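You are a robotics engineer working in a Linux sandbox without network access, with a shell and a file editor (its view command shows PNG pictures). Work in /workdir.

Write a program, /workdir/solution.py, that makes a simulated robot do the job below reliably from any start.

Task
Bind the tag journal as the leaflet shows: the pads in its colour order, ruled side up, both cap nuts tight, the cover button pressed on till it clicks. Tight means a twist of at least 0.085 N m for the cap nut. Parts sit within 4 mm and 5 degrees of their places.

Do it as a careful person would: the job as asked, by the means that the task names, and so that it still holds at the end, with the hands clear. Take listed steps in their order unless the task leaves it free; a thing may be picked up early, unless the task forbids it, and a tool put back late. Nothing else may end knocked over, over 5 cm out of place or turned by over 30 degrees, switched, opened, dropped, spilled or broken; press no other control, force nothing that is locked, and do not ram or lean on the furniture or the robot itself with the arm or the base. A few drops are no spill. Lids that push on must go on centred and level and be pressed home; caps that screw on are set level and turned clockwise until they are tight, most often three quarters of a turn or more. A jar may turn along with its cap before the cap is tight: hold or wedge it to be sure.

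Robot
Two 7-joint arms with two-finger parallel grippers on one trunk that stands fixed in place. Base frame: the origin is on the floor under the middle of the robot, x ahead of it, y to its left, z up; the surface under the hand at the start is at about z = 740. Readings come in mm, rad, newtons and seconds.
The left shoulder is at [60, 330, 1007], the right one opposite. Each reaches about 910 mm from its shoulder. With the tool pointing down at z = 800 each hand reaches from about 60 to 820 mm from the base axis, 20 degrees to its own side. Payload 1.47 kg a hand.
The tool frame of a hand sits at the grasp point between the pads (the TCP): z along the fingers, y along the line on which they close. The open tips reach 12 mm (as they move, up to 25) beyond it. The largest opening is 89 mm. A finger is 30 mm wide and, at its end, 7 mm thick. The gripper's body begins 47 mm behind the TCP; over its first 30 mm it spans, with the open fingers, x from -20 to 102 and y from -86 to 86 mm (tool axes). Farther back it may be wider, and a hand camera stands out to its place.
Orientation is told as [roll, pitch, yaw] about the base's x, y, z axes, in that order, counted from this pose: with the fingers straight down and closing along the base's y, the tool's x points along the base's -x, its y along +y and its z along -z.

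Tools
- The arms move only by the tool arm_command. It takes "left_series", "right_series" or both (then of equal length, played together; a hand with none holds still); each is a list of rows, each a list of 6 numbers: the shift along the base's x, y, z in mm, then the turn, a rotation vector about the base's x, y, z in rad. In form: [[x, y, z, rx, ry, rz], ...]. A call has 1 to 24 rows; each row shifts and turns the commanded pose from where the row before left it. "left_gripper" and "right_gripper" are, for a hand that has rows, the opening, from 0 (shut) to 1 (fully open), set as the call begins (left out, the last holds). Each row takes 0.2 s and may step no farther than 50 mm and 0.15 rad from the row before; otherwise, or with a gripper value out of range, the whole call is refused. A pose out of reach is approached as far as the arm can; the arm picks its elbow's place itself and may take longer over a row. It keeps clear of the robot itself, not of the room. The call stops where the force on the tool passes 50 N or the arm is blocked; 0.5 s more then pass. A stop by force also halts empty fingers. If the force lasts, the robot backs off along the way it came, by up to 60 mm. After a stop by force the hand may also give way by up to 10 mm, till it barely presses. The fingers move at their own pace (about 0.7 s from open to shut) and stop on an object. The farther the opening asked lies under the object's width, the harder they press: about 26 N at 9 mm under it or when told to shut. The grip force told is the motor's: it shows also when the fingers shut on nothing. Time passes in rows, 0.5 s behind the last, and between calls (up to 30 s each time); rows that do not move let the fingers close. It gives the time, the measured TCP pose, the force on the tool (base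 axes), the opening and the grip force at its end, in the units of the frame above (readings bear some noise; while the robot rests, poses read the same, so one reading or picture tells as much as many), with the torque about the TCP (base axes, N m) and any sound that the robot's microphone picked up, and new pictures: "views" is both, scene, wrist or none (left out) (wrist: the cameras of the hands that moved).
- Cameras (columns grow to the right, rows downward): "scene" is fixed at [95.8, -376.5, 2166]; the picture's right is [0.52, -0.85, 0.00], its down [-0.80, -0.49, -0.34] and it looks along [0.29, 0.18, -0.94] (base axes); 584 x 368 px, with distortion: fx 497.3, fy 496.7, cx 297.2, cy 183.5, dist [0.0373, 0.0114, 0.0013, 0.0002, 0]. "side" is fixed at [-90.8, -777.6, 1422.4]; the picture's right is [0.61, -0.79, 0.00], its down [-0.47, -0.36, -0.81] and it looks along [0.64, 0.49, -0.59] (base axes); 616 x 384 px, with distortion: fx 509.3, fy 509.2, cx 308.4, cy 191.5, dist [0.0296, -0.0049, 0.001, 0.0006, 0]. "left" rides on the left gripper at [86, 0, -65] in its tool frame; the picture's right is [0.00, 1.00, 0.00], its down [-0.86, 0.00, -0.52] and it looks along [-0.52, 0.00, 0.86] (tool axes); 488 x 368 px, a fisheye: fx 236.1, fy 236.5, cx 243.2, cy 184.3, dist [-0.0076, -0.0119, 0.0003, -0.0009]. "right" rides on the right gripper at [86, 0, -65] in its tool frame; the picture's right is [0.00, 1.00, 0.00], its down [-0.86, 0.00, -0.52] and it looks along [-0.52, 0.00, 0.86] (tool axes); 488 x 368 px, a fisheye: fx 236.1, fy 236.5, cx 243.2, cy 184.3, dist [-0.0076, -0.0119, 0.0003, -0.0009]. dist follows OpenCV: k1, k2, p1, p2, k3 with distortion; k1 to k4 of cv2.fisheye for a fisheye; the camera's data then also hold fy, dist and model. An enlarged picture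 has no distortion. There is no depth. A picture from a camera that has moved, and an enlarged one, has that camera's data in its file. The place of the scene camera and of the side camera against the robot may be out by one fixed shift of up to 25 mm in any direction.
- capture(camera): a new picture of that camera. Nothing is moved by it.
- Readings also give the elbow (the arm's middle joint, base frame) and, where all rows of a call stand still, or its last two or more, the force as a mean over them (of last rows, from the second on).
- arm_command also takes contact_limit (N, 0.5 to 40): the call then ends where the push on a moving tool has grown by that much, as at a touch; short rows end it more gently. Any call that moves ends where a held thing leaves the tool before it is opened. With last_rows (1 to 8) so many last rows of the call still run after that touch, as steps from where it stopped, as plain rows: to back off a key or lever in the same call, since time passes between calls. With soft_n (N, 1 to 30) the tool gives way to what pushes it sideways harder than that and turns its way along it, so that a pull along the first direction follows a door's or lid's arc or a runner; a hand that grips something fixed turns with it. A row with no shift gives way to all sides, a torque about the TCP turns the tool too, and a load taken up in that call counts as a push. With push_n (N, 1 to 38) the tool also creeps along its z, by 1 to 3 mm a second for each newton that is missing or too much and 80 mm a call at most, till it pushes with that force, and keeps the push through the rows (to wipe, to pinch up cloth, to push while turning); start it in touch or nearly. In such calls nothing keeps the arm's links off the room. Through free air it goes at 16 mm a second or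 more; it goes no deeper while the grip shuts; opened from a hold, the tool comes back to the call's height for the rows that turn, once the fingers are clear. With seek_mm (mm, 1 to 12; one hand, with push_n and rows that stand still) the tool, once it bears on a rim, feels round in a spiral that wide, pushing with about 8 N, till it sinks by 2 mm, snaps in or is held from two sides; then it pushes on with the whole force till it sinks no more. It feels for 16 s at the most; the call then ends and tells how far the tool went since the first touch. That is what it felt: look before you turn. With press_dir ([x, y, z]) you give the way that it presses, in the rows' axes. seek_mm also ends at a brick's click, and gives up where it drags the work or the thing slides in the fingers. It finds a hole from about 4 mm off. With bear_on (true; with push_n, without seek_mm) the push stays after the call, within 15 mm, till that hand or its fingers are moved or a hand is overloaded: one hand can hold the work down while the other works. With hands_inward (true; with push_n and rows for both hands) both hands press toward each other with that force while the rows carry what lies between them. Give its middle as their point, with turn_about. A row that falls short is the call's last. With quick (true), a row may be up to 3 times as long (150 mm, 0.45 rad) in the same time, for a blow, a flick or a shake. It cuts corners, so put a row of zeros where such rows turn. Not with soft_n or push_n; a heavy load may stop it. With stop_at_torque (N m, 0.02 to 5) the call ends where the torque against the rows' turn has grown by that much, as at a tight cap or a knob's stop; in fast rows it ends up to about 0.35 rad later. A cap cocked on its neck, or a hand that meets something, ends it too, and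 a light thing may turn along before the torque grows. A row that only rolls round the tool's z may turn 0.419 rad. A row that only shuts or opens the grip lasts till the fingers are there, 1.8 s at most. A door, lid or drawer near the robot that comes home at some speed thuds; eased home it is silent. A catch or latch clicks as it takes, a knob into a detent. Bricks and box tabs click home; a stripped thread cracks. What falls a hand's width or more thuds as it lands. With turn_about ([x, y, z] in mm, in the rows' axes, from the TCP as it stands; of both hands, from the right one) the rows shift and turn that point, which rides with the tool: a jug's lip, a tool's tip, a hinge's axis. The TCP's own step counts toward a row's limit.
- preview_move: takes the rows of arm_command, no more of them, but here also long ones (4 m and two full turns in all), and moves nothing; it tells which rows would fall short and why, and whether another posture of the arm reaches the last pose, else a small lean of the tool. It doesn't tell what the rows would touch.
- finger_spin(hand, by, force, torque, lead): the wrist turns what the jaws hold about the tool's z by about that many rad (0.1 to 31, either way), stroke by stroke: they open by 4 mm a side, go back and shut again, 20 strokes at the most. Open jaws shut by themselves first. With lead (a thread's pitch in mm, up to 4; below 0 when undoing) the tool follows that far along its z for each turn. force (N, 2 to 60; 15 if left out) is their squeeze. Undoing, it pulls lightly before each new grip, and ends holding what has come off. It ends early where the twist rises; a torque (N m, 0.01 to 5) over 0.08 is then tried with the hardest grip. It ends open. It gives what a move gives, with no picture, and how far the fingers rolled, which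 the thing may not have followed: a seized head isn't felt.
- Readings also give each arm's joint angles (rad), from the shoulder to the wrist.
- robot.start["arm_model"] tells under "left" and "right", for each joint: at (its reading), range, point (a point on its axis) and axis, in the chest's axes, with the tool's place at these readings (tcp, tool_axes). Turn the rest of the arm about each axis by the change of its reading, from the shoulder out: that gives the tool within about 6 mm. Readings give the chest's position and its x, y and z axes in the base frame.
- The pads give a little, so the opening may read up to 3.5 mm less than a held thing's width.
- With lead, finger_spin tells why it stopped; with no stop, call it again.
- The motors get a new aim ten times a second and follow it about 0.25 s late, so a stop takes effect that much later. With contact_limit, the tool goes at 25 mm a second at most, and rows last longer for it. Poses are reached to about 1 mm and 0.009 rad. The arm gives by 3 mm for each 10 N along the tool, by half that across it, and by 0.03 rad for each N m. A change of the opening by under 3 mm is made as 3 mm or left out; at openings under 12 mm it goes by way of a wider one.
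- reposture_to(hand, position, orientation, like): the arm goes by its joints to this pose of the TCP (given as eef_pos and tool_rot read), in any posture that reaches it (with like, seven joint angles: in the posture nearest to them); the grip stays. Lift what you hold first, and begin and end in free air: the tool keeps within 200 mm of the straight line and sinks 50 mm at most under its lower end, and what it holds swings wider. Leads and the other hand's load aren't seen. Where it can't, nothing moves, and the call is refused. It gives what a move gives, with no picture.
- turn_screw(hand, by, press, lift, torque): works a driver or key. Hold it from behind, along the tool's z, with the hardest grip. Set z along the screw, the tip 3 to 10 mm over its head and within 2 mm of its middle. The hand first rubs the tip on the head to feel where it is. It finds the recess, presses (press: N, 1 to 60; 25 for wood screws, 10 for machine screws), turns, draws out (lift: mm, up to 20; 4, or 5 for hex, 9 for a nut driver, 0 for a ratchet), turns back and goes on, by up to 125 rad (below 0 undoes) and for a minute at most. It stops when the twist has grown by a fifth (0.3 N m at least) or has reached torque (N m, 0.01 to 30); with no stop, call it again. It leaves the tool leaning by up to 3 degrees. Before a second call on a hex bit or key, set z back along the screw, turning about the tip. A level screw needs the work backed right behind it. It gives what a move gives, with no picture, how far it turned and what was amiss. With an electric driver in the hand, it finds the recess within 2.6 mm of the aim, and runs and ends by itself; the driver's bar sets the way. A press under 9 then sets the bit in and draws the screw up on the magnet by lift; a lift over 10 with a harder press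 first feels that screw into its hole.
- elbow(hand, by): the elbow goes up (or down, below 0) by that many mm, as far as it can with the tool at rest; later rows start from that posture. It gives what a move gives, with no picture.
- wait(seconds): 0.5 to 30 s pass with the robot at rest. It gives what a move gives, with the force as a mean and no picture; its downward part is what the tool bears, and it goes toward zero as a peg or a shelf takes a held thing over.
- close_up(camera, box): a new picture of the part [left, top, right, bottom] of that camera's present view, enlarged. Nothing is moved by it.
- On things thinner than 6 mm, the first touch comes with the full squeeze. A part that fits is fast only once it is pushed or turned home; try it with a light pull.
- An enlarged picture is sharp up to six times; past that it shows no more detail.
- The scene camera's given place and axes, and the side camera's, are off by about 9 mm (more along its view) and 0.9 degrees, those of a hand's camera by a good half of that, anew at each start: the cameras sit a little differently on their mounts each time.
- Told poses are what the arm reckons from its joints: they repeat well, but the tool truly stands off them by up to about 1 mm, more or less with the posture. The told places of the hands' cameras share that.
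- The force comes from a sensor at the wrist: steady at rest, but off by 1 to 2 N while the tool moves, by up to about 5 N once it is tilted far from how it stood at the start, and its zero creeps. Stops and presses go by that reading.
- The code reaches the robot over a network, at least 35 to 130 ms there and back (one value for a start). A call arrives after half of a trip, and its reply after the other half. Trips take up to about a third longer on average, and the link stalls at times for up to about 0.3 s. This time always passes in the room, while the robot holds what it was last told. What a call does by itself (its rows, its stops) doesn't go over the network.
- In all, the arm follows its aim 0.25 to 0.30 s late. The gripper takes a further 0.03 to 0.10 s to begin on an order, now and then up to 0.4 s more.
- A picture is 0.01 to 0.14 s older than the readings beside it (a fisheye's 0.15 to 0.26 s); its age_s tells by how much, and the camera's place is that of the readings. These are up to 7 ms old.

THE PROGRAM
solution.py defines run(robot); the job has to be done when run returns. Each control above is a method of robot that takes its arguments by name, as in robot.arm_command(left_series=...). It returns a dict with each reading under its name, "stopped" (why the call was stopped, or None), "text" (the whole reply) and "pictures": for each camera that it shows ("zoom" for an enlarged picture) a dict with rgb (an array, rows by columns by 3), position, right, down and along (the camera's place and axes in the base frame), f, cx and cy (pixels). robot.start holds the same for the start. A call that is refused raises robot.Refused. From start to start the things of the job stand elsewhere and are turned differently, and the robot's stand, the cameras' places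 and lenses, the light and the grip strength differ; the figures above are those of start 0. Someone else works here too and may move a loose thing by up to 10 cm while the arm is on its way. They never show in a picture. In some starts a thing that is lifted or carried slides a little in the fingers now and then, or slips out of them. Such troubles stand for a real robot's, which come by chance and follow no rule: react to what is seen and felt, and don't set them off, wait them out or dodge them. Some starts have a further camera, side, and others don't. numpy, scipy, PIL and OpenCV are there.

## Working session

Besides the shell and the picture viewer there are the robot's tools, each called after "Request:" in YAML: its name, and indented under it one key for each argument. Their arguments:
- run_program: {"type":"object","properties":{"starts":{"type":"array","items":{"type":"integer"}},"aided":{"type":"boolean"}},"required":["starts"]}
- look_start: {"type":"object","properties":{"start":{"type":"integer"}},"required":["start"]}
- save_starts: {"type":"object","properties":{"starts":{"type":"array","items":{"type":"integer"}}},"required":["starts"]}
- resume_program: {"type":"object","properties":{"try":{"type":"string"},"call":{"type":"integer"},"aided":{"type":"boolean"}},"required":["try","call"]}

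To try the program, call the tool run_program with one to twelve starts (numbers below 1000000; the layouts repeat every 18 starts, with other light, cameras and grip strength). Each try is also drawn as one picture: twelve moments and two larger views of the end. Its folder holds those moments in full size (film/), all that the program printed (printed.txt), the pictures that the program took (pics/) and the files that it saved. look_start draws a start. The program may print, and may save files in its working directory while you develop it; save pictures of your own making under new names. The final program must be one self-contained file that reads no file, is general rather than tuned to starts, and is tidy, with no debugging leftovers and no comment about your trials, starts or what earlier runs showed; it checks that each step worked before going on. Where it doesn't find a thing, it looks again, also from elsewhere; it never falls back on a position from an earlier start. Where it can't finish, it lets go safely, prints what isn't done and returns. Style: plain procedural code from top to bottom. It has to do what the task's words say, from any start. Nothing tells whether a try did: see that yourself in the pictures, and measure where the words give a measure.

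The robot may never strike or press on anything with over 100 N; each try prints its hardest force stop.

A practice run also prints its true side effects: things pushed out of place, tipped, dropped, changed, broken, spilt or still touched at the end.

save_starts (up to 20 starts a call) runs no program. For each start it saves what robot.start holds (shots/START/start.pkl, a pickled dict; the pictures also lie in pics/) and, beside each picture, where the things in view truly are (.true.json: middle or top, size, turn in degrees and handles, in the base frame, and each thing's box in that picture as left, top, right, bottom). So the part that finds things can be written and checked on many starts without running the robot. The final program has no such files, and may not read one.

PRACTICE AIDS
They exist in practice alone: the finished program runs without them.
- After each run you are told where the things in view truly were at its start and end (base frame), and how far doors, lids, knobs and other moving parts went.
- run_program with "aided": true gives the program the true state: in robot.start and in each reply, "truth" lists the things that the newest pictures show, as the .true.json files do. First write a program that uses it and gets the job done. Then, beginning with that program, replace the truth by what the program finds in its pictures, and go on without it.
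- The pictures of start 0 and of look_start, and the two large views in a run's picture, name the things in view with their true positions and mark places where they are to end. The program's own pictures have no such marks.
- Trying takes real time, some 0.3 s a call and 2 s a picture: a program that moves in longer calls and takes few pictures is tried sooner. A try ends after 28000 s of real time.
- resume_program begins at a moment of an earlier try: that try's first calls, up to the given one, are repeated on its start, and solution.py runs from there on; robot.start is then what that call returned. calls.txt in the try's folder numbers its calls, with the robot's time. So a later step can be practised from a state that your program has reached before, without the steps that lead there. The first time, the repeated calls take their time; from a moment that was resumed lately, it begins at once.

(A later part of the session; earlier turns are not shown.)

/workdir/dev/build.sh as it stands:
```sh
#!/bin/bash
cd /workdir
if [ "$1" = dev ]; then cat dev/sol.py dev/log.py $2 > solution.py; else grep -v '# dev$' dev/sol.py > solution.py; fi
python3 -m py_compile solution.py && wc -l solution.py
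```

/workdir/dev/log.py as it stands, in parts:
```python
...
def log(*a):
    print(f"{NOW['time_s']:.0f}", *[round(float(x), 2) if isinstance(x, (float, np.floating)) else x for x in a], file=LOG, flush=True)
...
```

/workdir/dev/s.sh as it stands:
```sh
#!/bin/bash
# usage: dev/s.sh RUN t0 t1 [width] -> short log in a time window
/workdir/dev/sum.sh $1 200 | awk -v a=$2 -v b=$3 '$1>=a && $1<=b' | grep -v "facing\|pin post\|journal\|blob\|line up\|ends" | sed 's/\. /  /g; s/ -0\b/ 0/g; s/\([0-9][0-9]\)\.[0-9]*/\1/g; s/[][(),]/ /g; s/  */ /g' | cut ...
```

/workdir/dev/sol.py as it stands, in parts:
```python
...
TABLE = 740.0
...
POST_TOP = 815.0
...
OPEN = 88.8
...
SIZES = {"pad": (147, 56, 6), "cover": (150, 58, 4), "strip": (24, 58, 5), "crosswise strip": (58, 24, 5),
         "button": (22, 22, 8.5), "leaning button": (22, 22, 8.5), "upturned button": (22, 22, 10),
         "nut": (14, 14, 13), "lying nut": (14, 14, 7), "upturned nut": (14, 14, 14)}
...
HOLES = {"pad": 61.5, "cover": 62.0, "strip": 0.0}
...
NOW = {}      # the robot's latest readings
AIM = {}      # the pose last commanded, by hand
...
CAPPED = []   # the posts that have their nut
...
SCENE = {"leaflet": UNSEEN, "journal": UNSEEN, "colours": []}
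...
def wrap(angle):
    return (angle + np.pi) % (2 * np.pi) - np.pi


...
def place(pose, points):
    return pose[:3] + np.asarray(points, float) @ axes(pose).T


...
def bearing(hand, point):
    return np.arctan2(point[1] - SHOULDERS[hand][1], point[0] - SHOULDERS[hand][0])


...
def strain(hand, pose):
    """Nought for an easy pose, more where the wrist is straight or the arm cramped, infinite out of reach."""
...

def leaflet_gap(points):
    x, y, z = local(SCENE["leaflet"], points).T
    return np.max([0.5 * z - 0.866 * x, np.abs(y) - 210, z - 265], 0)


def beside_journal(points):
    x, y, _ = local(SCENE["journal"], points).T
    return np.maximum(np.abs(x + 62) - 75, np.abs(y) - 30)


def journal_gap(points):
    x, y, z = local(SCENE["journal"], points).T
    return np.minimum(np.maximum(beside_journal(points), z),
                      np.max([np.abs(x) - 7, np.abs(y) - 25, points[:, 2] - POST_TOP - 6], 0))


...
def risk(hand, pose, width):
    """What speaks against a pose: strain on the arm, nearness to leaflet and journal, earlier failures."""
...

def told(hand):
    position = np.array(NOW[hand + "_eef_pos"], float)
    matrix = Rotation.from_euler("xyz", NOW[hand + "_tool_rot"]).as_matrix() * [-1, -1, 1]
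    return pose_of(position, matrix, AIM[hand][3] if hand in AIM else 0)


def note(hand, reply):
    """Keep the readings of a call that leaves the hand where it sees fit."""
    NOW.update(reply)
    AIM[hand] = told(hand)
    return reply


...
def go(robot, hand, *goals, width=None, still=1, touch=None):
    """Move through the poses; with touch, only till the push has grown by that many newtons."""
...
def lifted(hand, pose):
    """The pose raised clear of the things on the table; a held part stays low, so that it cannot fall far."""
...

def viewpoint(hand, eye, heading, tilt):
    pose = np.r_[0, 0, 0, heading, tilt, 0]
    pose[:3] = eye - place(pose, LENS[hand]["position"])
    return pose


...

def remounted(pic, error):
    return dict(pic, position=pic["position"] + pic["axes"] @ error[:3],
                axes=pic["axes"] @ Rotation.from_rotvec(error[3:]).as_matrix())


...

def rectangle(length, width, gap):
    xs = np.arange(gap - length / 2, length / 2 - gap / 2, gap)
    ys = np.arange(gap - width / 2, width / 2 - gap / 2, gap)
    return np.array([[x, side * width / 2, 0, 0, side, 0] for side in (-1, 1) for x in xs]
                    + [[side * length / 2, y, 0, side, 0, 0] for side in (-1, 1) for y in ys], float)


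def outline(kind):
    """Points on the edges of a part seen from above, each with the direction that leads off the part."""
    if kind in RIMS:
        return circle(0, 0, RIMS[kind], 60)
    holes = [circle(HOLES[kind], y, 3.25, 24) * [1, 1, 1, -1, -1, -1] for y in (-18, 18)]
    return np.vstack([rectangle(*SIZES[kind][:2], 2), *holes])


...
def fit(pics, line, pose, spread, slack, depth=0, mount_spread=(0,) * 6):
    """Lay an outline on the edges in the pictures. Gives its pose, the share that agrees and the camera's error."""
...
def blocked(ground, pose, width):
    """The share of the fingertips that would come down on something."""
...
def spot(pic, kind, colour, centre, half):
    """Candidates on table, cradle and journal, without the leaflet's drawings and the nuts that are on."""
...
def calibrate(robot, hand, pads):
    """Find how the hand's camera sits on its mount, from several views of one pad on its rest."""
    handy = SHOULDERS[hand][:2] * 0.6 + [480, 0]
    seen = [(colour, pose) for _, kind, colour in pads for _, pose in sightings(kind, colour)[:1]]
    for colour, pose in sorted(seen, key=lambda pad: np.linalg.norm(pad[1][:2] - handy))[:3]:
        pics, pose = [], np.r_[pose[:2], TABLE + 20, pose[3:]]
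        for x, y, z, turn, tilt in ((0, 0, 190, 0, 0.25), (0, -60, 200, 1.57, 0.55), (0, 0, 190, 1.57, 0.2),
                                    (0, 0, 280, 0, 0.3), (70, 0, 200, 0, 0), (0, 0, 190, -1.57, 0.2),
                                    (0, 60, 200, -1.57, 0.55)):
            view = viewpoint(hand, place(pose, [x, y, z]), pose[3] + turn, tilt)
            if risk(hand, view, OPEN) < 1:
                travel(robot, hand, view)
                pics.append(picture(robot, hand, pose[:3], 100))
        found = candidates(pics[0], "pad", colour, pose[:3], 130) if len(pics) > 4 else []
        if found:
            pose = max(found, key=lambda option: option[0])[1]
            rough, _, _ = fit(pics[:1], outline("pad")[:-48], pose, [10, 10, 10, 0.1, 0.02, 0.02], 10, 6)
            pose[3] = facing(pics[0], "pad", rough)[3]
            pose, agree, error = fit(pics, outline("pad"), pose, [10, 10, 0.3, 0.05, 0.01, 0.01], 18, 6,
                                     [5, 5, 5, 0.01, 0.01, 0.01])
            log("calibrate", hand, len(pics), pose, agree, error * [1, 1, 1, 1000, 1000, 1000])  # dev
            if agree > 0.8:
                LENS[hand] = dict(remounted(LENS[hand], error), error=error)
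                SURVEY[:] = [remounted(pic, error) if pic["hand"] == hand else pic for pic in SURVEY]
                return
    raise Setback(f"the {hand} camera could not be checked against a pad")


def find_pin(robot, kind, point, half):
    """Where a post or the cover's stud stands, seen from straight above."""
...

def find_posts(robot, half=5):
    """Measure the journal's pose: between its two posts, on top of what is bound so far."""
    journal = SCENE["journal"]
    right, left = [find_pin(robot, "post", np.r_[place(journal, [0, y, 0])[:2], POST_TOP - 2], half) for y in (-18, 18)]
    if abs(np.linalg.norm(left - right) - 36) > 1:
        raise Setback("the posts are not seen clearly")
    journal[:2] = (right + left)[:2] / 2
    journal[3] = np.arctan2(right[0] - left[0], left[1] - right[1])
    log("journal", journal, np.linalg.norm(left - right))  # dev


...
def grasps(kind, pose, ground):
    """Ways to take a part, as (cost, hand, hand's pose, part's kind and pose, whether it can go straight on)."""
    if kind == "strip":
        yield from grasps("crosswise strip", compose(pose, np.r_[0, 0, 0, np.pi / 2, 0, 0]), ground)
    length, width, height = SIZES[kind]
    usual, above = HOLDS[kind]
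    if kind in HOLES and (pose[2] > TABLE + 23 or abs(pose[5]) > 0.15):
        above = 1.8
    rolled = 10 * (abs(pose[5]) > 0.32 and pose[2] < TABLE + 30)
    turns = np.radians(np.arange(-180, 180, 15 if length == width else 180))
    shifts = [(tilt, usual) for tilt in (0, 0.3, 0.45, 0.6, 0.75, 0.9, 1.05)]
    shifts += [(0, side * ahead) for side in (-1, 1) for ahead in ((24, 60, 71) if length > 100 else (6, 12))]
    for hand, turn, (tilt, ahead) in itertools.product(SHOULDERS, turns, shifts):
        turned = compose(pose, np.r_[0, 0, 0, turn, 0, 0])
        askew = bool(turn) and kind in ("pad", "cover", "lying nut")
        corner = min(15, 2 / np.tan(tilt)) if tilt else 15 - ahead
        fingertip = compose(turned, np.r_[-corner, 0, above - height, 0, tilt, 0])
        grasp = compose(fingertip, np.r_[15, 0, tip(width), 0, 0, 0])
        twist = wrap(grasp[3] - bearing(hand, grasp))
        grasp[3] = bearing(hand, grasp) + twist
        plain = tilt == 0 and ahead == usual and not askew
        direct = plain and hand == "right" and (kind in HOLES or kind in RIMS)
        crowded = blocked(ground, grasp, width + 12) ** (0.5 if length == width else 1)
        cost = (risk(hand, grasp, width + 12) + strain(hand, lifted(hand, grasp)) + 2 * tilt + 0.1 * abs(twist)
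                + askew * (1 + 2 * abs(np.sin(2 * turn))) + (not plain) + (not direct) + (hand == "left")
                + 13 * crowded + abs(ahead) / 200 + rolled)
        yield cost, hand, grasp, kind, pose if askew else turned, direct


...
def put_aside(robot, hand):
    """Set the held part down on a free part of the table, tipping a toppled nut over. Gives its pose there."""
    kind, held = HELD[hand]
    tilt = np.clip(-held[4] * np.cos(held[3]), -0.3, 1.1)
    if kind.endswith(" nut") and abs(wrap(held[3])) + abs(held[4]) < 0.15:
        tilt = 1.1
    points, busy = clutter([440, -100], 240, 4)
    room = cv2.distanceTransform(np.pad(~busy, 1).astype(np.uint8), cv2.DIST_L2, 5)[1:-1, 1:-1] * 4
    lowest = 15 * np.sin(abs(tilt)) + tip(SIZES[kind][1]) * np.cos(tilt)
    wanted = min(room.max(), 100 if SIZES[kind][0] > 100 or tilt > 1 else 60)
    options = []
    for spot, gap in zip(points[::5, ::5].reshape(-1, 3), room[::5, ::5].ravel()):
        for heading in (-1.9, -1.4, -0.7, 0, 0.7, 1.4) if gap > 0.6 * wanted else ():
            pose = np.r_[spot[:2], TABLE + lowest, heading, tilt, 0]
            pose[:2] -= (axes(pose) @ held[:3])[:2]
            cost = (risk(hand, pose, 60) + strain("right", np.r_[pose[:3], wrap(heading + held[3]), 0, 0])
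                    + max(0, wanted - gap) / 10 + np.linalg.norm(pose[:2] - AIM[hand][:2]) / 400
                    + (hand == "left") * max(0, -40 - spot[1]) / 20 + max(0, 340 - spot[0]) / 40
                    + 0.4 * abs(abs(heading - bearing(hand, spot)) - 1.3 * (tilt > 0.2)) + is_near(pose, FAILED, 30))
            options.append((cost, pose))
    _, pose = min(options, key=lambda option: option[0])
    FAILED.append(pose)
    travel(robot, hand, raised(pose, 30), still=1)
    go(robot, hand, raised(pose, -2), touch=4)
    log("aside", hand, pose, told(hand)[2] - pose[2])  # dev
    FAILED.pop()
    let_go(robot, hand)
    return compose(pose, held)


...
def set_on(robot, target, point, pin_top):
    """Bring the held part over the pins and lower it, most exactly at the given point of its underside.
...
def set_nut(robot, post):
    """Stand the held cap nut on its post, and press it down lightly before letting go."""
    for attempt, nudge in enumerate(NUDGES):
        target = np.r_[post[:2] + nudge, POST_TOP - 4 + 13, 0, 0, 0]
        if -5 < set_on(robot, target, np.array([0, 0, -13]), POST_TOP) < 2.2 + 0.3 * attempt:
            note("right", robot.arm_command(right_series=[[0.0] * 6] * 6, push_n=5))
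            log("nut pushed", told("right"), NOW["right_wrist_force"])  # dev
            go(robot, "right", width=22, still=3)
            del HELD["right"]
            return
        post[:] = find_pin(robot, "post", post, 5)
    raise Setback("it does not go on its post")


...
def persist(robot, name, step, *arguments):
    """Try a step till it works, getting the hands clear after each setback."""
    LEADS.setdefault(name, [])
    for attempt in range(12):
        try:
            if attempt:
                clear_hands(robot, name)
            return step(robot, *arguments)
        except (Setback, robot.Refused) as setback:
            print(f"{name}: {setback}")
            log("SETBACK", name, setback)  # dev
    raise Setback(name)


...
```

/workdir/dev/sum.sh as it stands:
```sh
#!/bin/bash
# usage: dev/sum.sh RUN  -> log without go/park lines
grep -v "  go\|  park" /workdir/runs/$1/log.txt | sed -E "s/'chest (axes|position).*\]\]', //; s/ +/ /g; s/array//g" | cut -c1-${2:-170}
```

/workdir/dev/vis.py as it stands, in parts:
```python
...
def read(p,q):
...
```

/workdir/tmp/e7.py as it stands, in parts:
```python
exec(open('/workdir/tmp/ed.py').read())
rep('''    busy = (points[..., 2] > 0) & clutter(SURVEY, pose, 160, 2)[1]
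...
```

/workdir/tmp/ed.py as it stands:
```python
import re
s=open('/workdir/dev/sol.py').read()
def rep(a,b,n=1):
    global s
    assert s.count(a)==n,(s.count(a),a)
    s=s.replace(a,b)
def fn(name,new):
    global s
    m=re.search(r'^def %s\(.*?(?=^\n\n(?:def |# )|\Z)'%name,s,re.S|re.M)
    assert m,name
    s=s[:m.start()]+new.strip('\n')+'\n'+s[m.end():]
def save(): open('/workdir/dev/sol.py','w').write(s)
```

```bash
cd /workdir && grep -l "lost it" runs/0[2-4]*/log.txt; python3 - <<'E'
import glob,re
n=0
for f in sorted(glob.glob('/workdir/runs/0[3-4]*/log.txt')):
    L=open(f).read().split('\n')
    for i,l in enumerate(L):
        if 'nut pushed' in l:
            n+=1
            g=lambda s:[float(v) for v in re.search(r'\[([^\]]*)\]',s).group(1).split()]
            try:
                a=g(L[i-2]);b=g(l);c=g(L[i+1])
            except Exception as e: print(f,i,e); continue
            d=[round(y-x,1) for x,y in zip(a[:3],b[:3])]
            if d[2]>0.5 or abs(d[0])+abs(d[1])>1.6: print(f[14:-8],L[i-1],d,[round(y-x,1) for x,y in zip(b[:3],c[:3])], L[i+3][:10], L[i+4][:60])
print(n)
E
```

```text
runs/036_start0/log.txt
runs/048_start2020/log.txt
048_start2020 630 lower -0.05 True [1.8, 1.7, 3.1] [-1.0, -0.9, -3.4] 680 spin 0 680 SETBACK first cap nut the fingers lost it
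46
```

```bash
cd /workdir && awk '$2>626 && $2<682' runs/048_start2020/calls.txt; cat > solution.py <<'E'
import numpy as np
def show(tag, r):
    print(tag, r["time_s"], r["right_eef_pos"], r["right_tool_rot"], r["right_wrist_force"], r["right_wrist_torque"], r["right_width"], [l for l in r["text"].split("\n") if "heard" in l or "stopped" in l or "push" in l])
    for t in r.get("truth") or []:
        if t["name"] in ("cap nut", "binding strip"): print("   ", t["name"], t["centre"], t["yaw"], t["tilt"])
def run(robot):
    show("start", robot.start)
    show("zoom", {**robot.start, **robot.close_up(camera="right", box=[183, 130, 303, 250])})
    r = robot.arm_command(right_series=[[0.0] * 6] * 6, push_n=5, views="wrist")
    show("push", r)
    robot.close_up(camera="right", box=[183, 130, 303, 250])
    r = robot.arm_command(right_series=[[0.0] * 6] * 3, views="wrist")
    show("still", r)
    robot.close_up(camera="right", box=[183, 130, 303, 250])
    r = robot.arm_command(right_series=[[0.0] * 6] * 3, right_gripper=0.25, views="wrist")
    show("open", r)
    robot.close_up(camera="right", box=[183, 130, 303, 250])
E
```

```text
405 627.8 s arm_command
406 627.8 s close_up
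407 628.9 s arm_command
408 630.2 s arm_command
409 632.1 s arm_command
410 633.5 s arm_command
411 634.5 s arm_command
412 679.8 s finger_spin
413 681.5 s arm_command
```

Request:
resume_program:
  try: "runs/048_start2020"
  call: 408
  aided: true

```text
start 2020: the program ran to its end; ended at 635 s after 7 calls; force stops 0; side effects: none; picture: runs/049_start2020/film.png
truly, at the start (base frame, mm): paper pad middle [434.0, 86.0, 757.0], turned -91.0 degrees; paper pad middle [531.0, -419.0, 757.0], turned -89.0 degrees; paper pad middle [438.0, -90.0, 757.0], turned -89.0 degrees; paper pad middle [434.0, 174.0, 757.0], turned -91.0 degrees; paper pad middle [533.0, -595.0, 757.0], turned -89.0 degrees; paper pad middle [532.0, -331.0, 757.0], turned -88.0 degrees; paper pad middle [434.0, -2.0, 757.0], turned -91.0 degrees; cover board middle [531.0, -507.0, 758.0], turned -89.0 degrees; binding strip middle [598.0, 190.0, 756.0], turned -75.0 degrees; cap nut middle [726.0, -51.0, 747.0], turned -33.0 degrees; cap nut middle [681.0, -376.0, 747.0], turned 147.0 degrees; cover button middle [768.0, -533.0, 746.0], turned -59.0 degrees; back board middle [565.0, -200.0, 783.0], turned -90.0 degrees; paper rest middle [432.0, 42.0, 747.0], turned -90.0 degrees; fittings board middle [608.0, 156.0, 747.0], turned -75.0 degrees; paper rest middle [528.0, -463.0, 747.0], turned -89.0 degrees
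truly, at the end (base frame, mm): paper pad middle [566.0, -198.0, 759.0], turned -90.0 degrees; paper pad middle [566.0, -198.0, 765.0], turned -90.0 degrees; paper pad middle [566.0, -198.0, 771.0], turned -90.0 degrees; paper pad middle [566.0, -198.0, 777.0], turned -90.0 degrees; paper pad middle [566.0, -198.0, 783.0], turned -90.0 degrees; paper pad middle [566.0, -198.0, 789.0], turned -90.0 degrees; paper pad middle [567.0, -198.0, 795.0], turned -90.0 degrees; cover board middle [565.0, -200.0, 802.0], turned -89.0 degrees; binding strip middle [628.0, -199.0, 804.0], turned -89.0 degrees; cap nut middle [706.0, -152.0, 747.0], turned 102.0 degrees; cap nut middle [681.0, -376.0, 747.0], turned 147.0 degrees; cover button middle [768.0, -533.0, 746.0], turned -59.0 degrees; back board middle [566.0, -199.0, 783.0], turned -90.0 degrees; leaflet middle [890.0, -195.0, 873.0], turned -90.0 degrees; paper rest middle [432.0, 42.0, 747.0], turned -90.0 degrees; paper rest middle [528.0, -463.0, 747.0], turned -89.0 degrees
start 630.2 [628.6, -180.9, 840.3] [0.0, 0.0, -3.138] [-0.8, -1.2, -2.4] [-0.05, -0.05, 0.01] 13.5 ["stopped in row 3 (right hand): the force on the tool changed by as much as was asked; the commanded pose now lies on the row's line, as far along as the tool got"]
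    binding strip [628.0, -199.0, 805.0] -89.0 0
    cap nut [627.0, -181.0, 819.0] -134.0 0
    cap nut [681.0, -376.0, 747.0] 147.0 0
zoom 630.2 [628.6, -180.9, 840.3] [0.0, 0.0, -3.138] [-0.8, -1.2, -2.4] [-0.05, -0.05, 0.01] 13.5 []
    binding strip [628.0, -199.0, 805.0] -89.0 0
    cap nut [627.0, -181.0, 819.0] -134.0 0
    cap nut [681.0, -376.0, 747.0] 147.0 0
push 632.2 [629.8, -179.2, 843.3] [-0.002, 0.005, -3.138] [-0.6, -0.1, 4.5] [-0.01, -0.01, 0.01] 13.5 []
    binding strip [628.0, -199.0, 804.0] -89.0 0
    cap nut [629.0, -179.0, 822.0] -134.0 0
    cap nut [681.0, -376.0, 747.0] 147.0 0
still 633.5 [629.8, -179.2, 843.3] [-0.002, 0.005, -3.138] [-0.2, 0.1, 4.4] [-0.04, 0.02, 0.0] 13.5 []
    binding strip [628.0, -199.0, 804.0] -89.0 0
    cap nut [629.0, -179.0, 822.0] -134.0 0
    cap nut [681.0, -376.0, 747.0] 147.0 0
open 635.0 [628.8, -179.6, 840.0] [0.003, -0.002, -3.138] [-0.1, 0.0, 0.6] [0.0, -0.03, 0.02] 21.9 []
    binding strip [628.0, -199.0, 804.0] -89.0 0
    cap nut [706.0, -152.0, 747.0] 102.0 90
    cap nut [681.0, -376.0, 747.0] 147.0 0
```

```bash
cd /workdir && python3 - <<'E'
import glob,re
g=lambda s:[[float(v) for v in m.replace(',',' ').split()] for m in re.findall(r'\[([^\]]*)\]',s)]
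for f in sorted(glob.glob('/workdir/runs/0[2-4]*/log.txt')):
    if f<'/workdir/runs/026': continue
    L=open(f).read().split('\n'); out=[]
    for i,l in enumerate(L):
        if ' pick nut' in l: pz=[g(m) for m in [L[i-1].split(' None')[0]]][0][0][2]
        if 'in hand nut' in l:
            d=g(l)[1]
            for j in range(i+1,min(i+9,len(L))):
                if ' lower ' in L[j]:
                    z=g(L[j-1].split('stopped')[0].split('None')[0])[0][2]
                    out.append(f"dx{d[0]:5.1f} dz{d[2]:5.1f} h{float(L[j].split()[2]):5.1f} tcp{z-pz-71.3:5.1f}"); break
    if out: print(f[14:-8].ljust(14),' | '.join(out))
E
```

```text
026_start21    dx -0.4 dz -0.5 h -0.1 tcp  0.0 | dx  0.1 dz -0.5 h -0.2 tcp  0.0
026_start26    dx  0.0 dz -1.0 h -0.6 tcp  0.1 | dx -0.2 dz -1.0 h  0.1 tcp  0.8
026_start27    dx  0.1 dz -0.8 h -0.6 tcp -0.1 | dx  0.1 dz -0.2 h -0.5 tcp -0.8
026_start28    dx -0.8 dz  0.7 h  0.2 tcp -0.8 | dx -0.9 dz  0.5 h  0.9 tcp -0.7
026_start29    dx  0.3 dz -1.2 h  0.1 tcp  0.6 | dx -0.1 dz -1.0 h -0.5 tcp  0.2
026_start34    dx -0.1 dz -0.9 h -0.7 tcp -0.1 | dx  0.3 dz -1.4 h -0.6 tcp  0.5
026_start35    dx  0.6 dz -1.2 h -1.0 tcp -0.1 | dx  0.6 dz -1.1 h -0.6 tcp  0.2
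026_start43    dx  0.3 dz -1.2 h -0.1 tcp  0.8 | dx -0.1 dz -1.1 h -0.8 tcp -0.0
026_start51    dx  0.1 dz -1.0 h -0.4 tcp  0.3 | dx -0.9 dz  0.4 h -0.6 tcp -5.9
028_start31    dx -0.2 dz -0.5 h  0.3 tcp  0.4
029_start28    dx -0.5 dz -0.2 h  0.4 tcp  0.3
029_start34    dx -0.2 dz -0.7 h -0.4 tcp  0.0 | dx  0.1 dz -0.9 h -0.1 tcp  0.5
033_start28    dx -0.3 dz -0.7 h  1.6 tcp  0.9 | dx -0.3 dz -0.9 h  4.1 tcp  3.3 | dx -0.7 dz  0.1 h  1.2 tcp  0.3
033_start30    dx -0.0 dz -0.6 h -0.3 tcp -0.0
033_start31    dx  0.1 dz -1.0 h  0.1 tcp  0.8
033_start34    dx -0.3 dz -0.8 h  0.0 tcp  0.5 | dx  0.3 dz -1.2 h -0.7 tcp  0.2
033_start35    dx -0.3 dz -0.7 h -0.2 tcp  0.2
036_start0     dx -0.3 dz -0.4 h  0.4 tcp  0.3 | dx  0.2 dz -0.8 h -5.0 tcp -4.5 | dx -0.3 dz -0.8 h -5.3 tcp -5.0 | dx -0.4 dz -0.5 h -4.5 tcp -4.4 | dx -0.0 dz -0.6 h -5.1 tcp -5.1 | dx -0.1 dz -1.0 h -5.1 tcp -5.4 | dx -0.3 dz -0.5 h -5.8 tcp -5.6 | dx -0.3 dz -0.5 h -5.2 tcp -5.0 | dx -0.3 dz -0.6 h -5.5 tcp -5.2 | dx -0.1 dz -0.6 h -5.3 tcp -5.3
036_start2     dx -0.3 dz -0.6 h -0.1 tcp -0.0
036_start3     dx  0.2 dz -0.8 h -0.1 tcp  0.4 | dx -0.1 dz -0.7 h -0.3 tcp  0.0
036_start4     dx -0.1 dz -0.7 h  0.3 tcp  0.6 | dx -0.0 dz -0.5 h  0.2 tcp  0.3
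036_start5     dx -0.8 dz  0.8 h  1.6 tcp  0.5 | dx -0.4 dz -0.4 h  1.8 tcp  1.9 | dx -0.3 dz -0.7 h  4.5 tcp  4.7 | dx -0.0 dz  0.0 h  1.3 tcp  1.4
036_start6     dx  0.1 dz -0.6 h -0.1 tcp  0.2
036_start7     dx -0.3 dz -0.1 h  0.9 tcp  0.8
040_start10    dx  0.2 dz -0.7 h -0.5 tcp -0.1 | dx -0.0 dz -0.7 h -0.4 tcp -0.0
040_start11    dx -0.1 dz -0.6 h -0.4 tcp -0.1 | dx  0.4 dz -0.9 h -0.4 tcp  0.2
040_start12    dx  0.6 dz -0.5 h -0.1 tcp  0.1 | dx  0.2 dz -0.9 h  0.3 tcp  0.9
040_start14    dx -0.5 dz -1.0 h -0.1 tcp  0.6
040_start15    dx  0.3 dz -1.5 h -0.7 tcp  0.1 | dx -0.2 dz -1.0 h -0.7 tcp  0.0
040_start9     dx  0.2 dz -0.9 h -0.1 tcp  0.5
044_start13    dx -0.1 dz -0.4 h  0.0 tcp -0.0
045_start1800  dx  0.2 dz -1.4 h -0.9 tcp  0.2
045_start1801  dx -0.5 dz -0.8 h -0.0 tcp  0.5 | dx -0.0 dz -0.8 h -0.1 tcp  0.4
045_start1803  dx -0.2 dz -0.8 h -0.3 tcp  0.2 | dx  0.1 dz -0.9 h -0.3 tcp  0.3
045_start1804  dx  0.0 dz -1.4 h -0.9 tcp  0.2
045_start1805  dx  0.1 dz -1.0 h -0.8 tcp  0.0 | dx  0.0 dz -1.2 h -0.8 tcp  0.1
045_start1817  dx -0.1 dz -0.8 h -0.3 tcp  0.2
047_start1817  dx  0.1 dz -1.1 h -0.4 tcp  0.1
048_start2016  dx  0.1 dz -0.8 h -0.3 tcp  0.2 | dx  0.4 dz -1.2 h -0.8 tcp  0.1
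048_start2017  dx -0.1 dz -0.5 h  0.1 tcp  0.3 | dx -0.5 dz -0.6 h -0.2 tcp  0.0
048_start2018  dx -0.0 dz -0.2 h  0.2 tcp -0.0 | dx -0.3 dz -0.4 h  0.4 tcp  0.5
048_start2019  dx  0.3 dz -1.0 h -0.5 tcp  0.2 | dx  0.2 dz -0.9 h -0.6 tcp -0.0
048_start2020  dx -0.5 dz -0.7 h -0.1 tcp  0.3 | dx  0.1 dz -0.8 h  3.1 tcp  3.6 | dx -0.3 dz -0.1 h  2.2 tcp  2.8 | dx -0.3 dz -0.7 h  0.1 tcp  0.4
048_start2021  dx  0.3 dz -0.8 h -0.2 tcp  0.2 | dx  0.3 dz -0.8 h -0.1 tcp -0.1
048_start2022  dx  0.6 dz -1.4 h -1.8 tcp -0.7 | dx -0.6 dz -3.0 h -2.5 tcp  0.2
048_start2023  dx -0.4 dz -0.1 h  0.2 tcp -0.0 | dx -0.1 dz -0.3 h  0.1 tcp  0.1
048_start2024  dx -0.3 dz -0.5 h  0.1 tcp  0.2 | dx -0.4 dz -0.2 h  1.0 tcp  0.9
048_start2025  dx  0.1 dz -0.9 h -0.4 tcp  0.2 | dx  0.6 dz -0.9 h -0.5 tcp  0.1
048_start2026  dx -0.3 dz -0.9 h -0.6 tcp -0.0 | dx -0.1 dz -0.7 h -0.2 tcp  0.2
048_start2027  dx  0.1 dz -0.5 h -0.5 tcp -0.3 | dx  0.3 dz -1.0 h -0.3 tcp  0.4
```

```bash
cd /workdir && cat > tmp/a.py <<'E'
exec(open('/workdir/tmp/ed.py').read())
rep('''        if -5 < set_on(robot, target, np.array([0, 0, -13]), POST_TOP) < 2.2 + 0.3 * attempt:
            note("right", robot.arm_command(right_series=[[0.0] * 6] * 6, push_n=5))
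            log("nut pushed", told("right"), NOW["right_wrist_force"])  # dev
            go(robot, "right", width=22, still=3)
''','''        height = set_on(robot, target, np.array([0, 0, -13]), POST_TOP)
        if height > -5:
            before = AIM["right"][2]
            note("right", robot.arm_command(right_series=[[0.0] * 6] * 6, push_n=5))
            height += AIM["right"][2] - before
            log("nut pushed", told("right"), NOW["right_wrist_force"], height)  # dev
        if -5 < height < 2 + 0.3 * attempt:
            go(robot, "right", width=22, still=3)
''')
save()
E
python3 tmp/a.py; for r in 2020 2021 2024 2025; do echo == $r; t=$(grep "SETBACK" runs/048_start$r/log.txt | tail -1 | cut -d' ' -f1); dev/s.sh 048_start$r $((t-16)) $((t+30)) 150; done
```

```text
== 2020
1318 inspect button 420 -280 748 419 -280 748 0 0.8 
1318 measure button 420 -280 746 0 0 0 0.95 
1318 grasp button 0.01 right 420 -280 767 0.26 0 0 True
1327 pick button right 420 -280 767 0.26 0 0 -1.16 12
1329 SETBACK button the fingers did not close on it
1336 inspect button 420 -280 748 434 -211 748 0 0.48 
1340 inspect button 434 -211 748 434 -212 748 0 0.62 
1340 measure button 436 -213 746 0 0 0 0.87 
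1340 grasp button 0.0 right 436 -213 767 0.26 0 0 True
1347 pick button right 436 -213 767 0.26 0 0 0.06 21
1357 lower 0.0 True
1359 push {'push_n': 13} 530 -199 828 0 0 0 'heard: snap' 
== 2021
966 inspect button 760 -271 748 758 -270 748 0 0.69 648 -243 815 0 0.19 
966 measure button 760 -271 747 0 0 0 0.93 
966 grasp button 1.83 right 760 -271 767 0 0 0 True
975 pick button right 760 -271 767 0 0 0 0.06 12
978 SETBACK button the fingers did not close on it
987 inspect button 760 -271 748 774 -339 748 0 0.5 648 -260 815 0 0.16 
993 inspect button 774 -339 748 774 -340 748 0 0.82 
993 measure button 774 -340 747 0 0 0 1. 
993 grasp button 2.6 right 774 -340 770 0 0.3 0 False
1001 pick button right 774 -340 770 0 0.3 0 0.14 21
1007 aside right 439 -280 768 1.4 0.3 0 1.84
== 2024
619 inspect strip 420 80 756 420 78 756 0.68 0.89 
622 measure strip 420 80 744 0.7 0.09 0 0.98 
622 grasp strip 0.18 right 417 83 761 0.7 0 0 True
631 pick strip right 417 83 761 0.7 0 0 0.01 49
634 SETBACK strip the fingers did not close on it
645 inspect strip 420 80 756 339 53 756 0.68 0.67 
649 inspect strip 339 53 756 331 49 756 0.68 0.88 
652 measure strip 332 51 743 0.66 0.07 0 0.99 
652 grasp strip 0.17 right 335 49 761 2.48 0 0 True
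662 pick strip right 335 49 761 2.48 0 0 0.24 58
== 2025
744 stance nut 0.0 0.01 697 -198 756 0 0 0 
744 measure nut 697 -198 753 0 0 0 0.97 
744 grasp nut 0.01 right 697 -198 769 0.26 0 0 True
754 pick nut right 697 -198 769 0.26 0 0 0.48 13
756 in hand nut 1.72 0.44 -17 0 0.18 0 2.32 0.93 -1.05 0 0.18 0 0.62 0.85 
756 SETBACK second cap nut it does not sit in the fingers as it should
762 aside right 420 -280 765 0 0 0 4.63
775 inspect second cap nut 420 -280 748 421 -281 748 0 0.85 
778 stance nut 0.0 0.13 420 -280 753 0 0 0 
778 measure nut 420 -280 751 0 0 0 0.94 
778 grasp nut 0.01 right 420 -280 769 0.26 0 0 True
786 pick nut right 420 -280 769 0.26 0 0 0.37 13
```

```bash
cd /workdir && cat > tmp/a.py <<'E'
exec(open('/workdir/tmp/ed.py').read())
rep('''        askew = bool(turn) and kind in ("pad", "cover", "lying nut")
''','''        askew = bool(turn) and kind in (*HOLES, "lying nut")
''')
rep('''        yield cost, hand, grasp, kind, pose if askew else turned, direct
''','''        yield cost, hand, grasp, kind, turned if length == width and not askew else pose, direct
''')
rep('''            cost = (risk(hand, pose, 60) + strain("right", np.r_[pose[:3], wrap(heading + held[3]), 0, 0])
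''','''            lie = wrap(heading + held[3] - (kind == "crosswise strip") * np.pi / 2)
            cost = (risk(hand, pose, 60) + strain("right", np.r_[pose[:3], lie, 0, 0])
                    + 2 * (kind.endswith("strip") and abs(lie) > 1.2)
''')
rep('''        except (Setback, robot.Refused) as setback:''','''        except (Setback, robot.Refused, ValueError) as setback:''')
save()
E
python3 tmp/a.py; grep -v '# dev$' dev/sol.py | awk 'length>120{print NR": "length": "$0}'
```

```text
267: 124:         options.append((risk(hand, pose, OPEN) + strain(hand, lifted(hand, pose)) + tilt + back / 30 + abs(turn) / 2, pose))
720: 124:         line, spread, slack, depth = outline(kind)[:-48], [5, 5, 10, 0.1, 0.1, 0.1], SIZES[kind][0] / 30 + 3, SIZES[kind][2]
856: 126:         cost = sum(risk(hand, stop, 0) + 10 * blocked(ground, stop, 0) * (kind not in HOLES) for stop in (pose, pose + shift))
1128: 122:         return find_pin(robot, "post", np.r_[place(SCENE["journal"], [0, -18 if CAPPED else 18, 0])[:2], POST_TOP - 2], 5)
```

```bash
cd /workdir && cat > tmp/a.py <<'E'
exec(open('/workdir/tmp/ed.py').read())
rep('''        options.append((risk(hand, pose, OPEN) + strain(hand, lifted(hand, pose)) + tilt + back / 30 + abs(turn) / 2, pose))
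    cost, pose = min(options, key=lambda option: option[0])
''','''        cost = risk(hand, pose, OPEN) + strain(hand, lifted(hand, pose)) + tilt + back / 30 + abs(turn) / 2
        options.append((cost, pose))
    cost, pose = min(options, key=lambda option: option[0])
''')
rep('''        line, spread, slack, depth = outline(kind)[:-48], [5, 5, 10, 0.1, 0.1, 0.1], SIZES[kind][0] / 30 + 3, SIZES[kind][2]
''','''        length, width, depth = SIZES[kind]
        line, spread, slack = rectangle(length, width), [5, 5, 10, 0.1, 0.1, 0.1], length / 30 + 3
''')
rep('''def rectangle(length, width, gap):''','''def rectangle(length, width, gap=2):''')
rep('''rectangle(*SIZES[kind][:2], 2), *holes''','''rectangle(*SIZES[kind][:2]), *holes''')
rep('''fit(pics[:1], outline("pad")[:-48], pose,''','''fit(pics[:1], rectangle(*SIZES["pad"][:2]), pose,''')
rep('''        cost = sum(risk(hand, stop, 0) + 10 * blocked(ground, stop, 0) * (kind not in HOLES) for stop in (pose, pose + shift))
''','''        cost = sum(risk(hand, stop, 0) + 10 * blocked(ground, stop, 0) * (kind not in HOLES)
                   for stop in (pose, pose + shift))
''')
rep('''def find_posts(robot, half=5):
    """Measure the journal's pose: between its two posts, on top of what is bound so far."""
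    journal = SCENE["journal"]
    right, left = [find_pin(robot, "post", np.r_[place(journal, [0, y, 0])[:2], POST_TOP - 2], half) for y in (-18, 18)]
''','''def find_post(robot, y, half=5):
    return find_pin(robot, "post", np.r_[place(SCENE["journal"], [0, y, 0])[:2], POST_TOP - 2], half)


def find_posts(robot, half=5):
    """Measure the journal's pose: between its two posts, on top of what is bound so far."""
    journal = SCENE["journal"]
    right, left = find_post(robot, -18, half), find_post(robot, 18, half)
''')
rep('''        return find_pin(robot, "post", np.r_[place(SCENE["journal"], [0, -18 if CAPPED else 18, 0])[:2], POST_TOP - 2], 5)
''','''        return find_post(robot, -18 if CAPPED else 18)
''')
rep('''def leaflet_gap(points):
''','''def leaflet_gap(points):
    """How far points are from the standing leaflet."""
''')
rep('''def beside_journal(points):
''','''def beside_journal(points):
    """How far points are from the journal, seen from above; below nought over it."""
''')
rep('''def journal_gap(points):
''','''def journal_gap(points):
    """How far points are from the stack and its posts."""
''')
rep('''def told(hand):
''','''def told(hand):
    """The hand's pose by the latest readings."""
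''')
rep('''def viewpoint(hand, eye, heading, tilt):
''','''def viewpoint(hand, eye, heading, tilt):
    """The hand's pose that has its camera at the given point."""
''')
rep('''def remounted(pic, error):
''','''def remounted(pic, error):
    """The picture with its camera shifted and turned by the error of its mount."""
''')
rep('''    for spot, gap in zip(points[::5, ::5].reshape(-1, 3), room[::5, ::5].ravel()):''','''    for point, gap in zip(points[::5, ::5].reshape(-1, 3), room[::5, ::5].ravel()):''')
rep('''np.r_[spot[:2], TABLE + lowest''','''np.r_[point[:2], TABLE + lowest''')
rep('''max(0, -40 - spot[1]) / 20 + max(0, 340 - spot[0]) / 40''','''max(0, -40 - point[1]) / 20 + max(0, 340 - point[0]) / 40''')
rep('''bearing(hand, spot)) - 1.3''','''bearing(hand, point)) - 1.3''')
save()
E
python3 tmp/a.py; grep -v '# dev$' dev/sol.py | awk 'length>120{print NR": "length": "$0}'; dev/build.sh dev
```

```text
1301 solution.py
```

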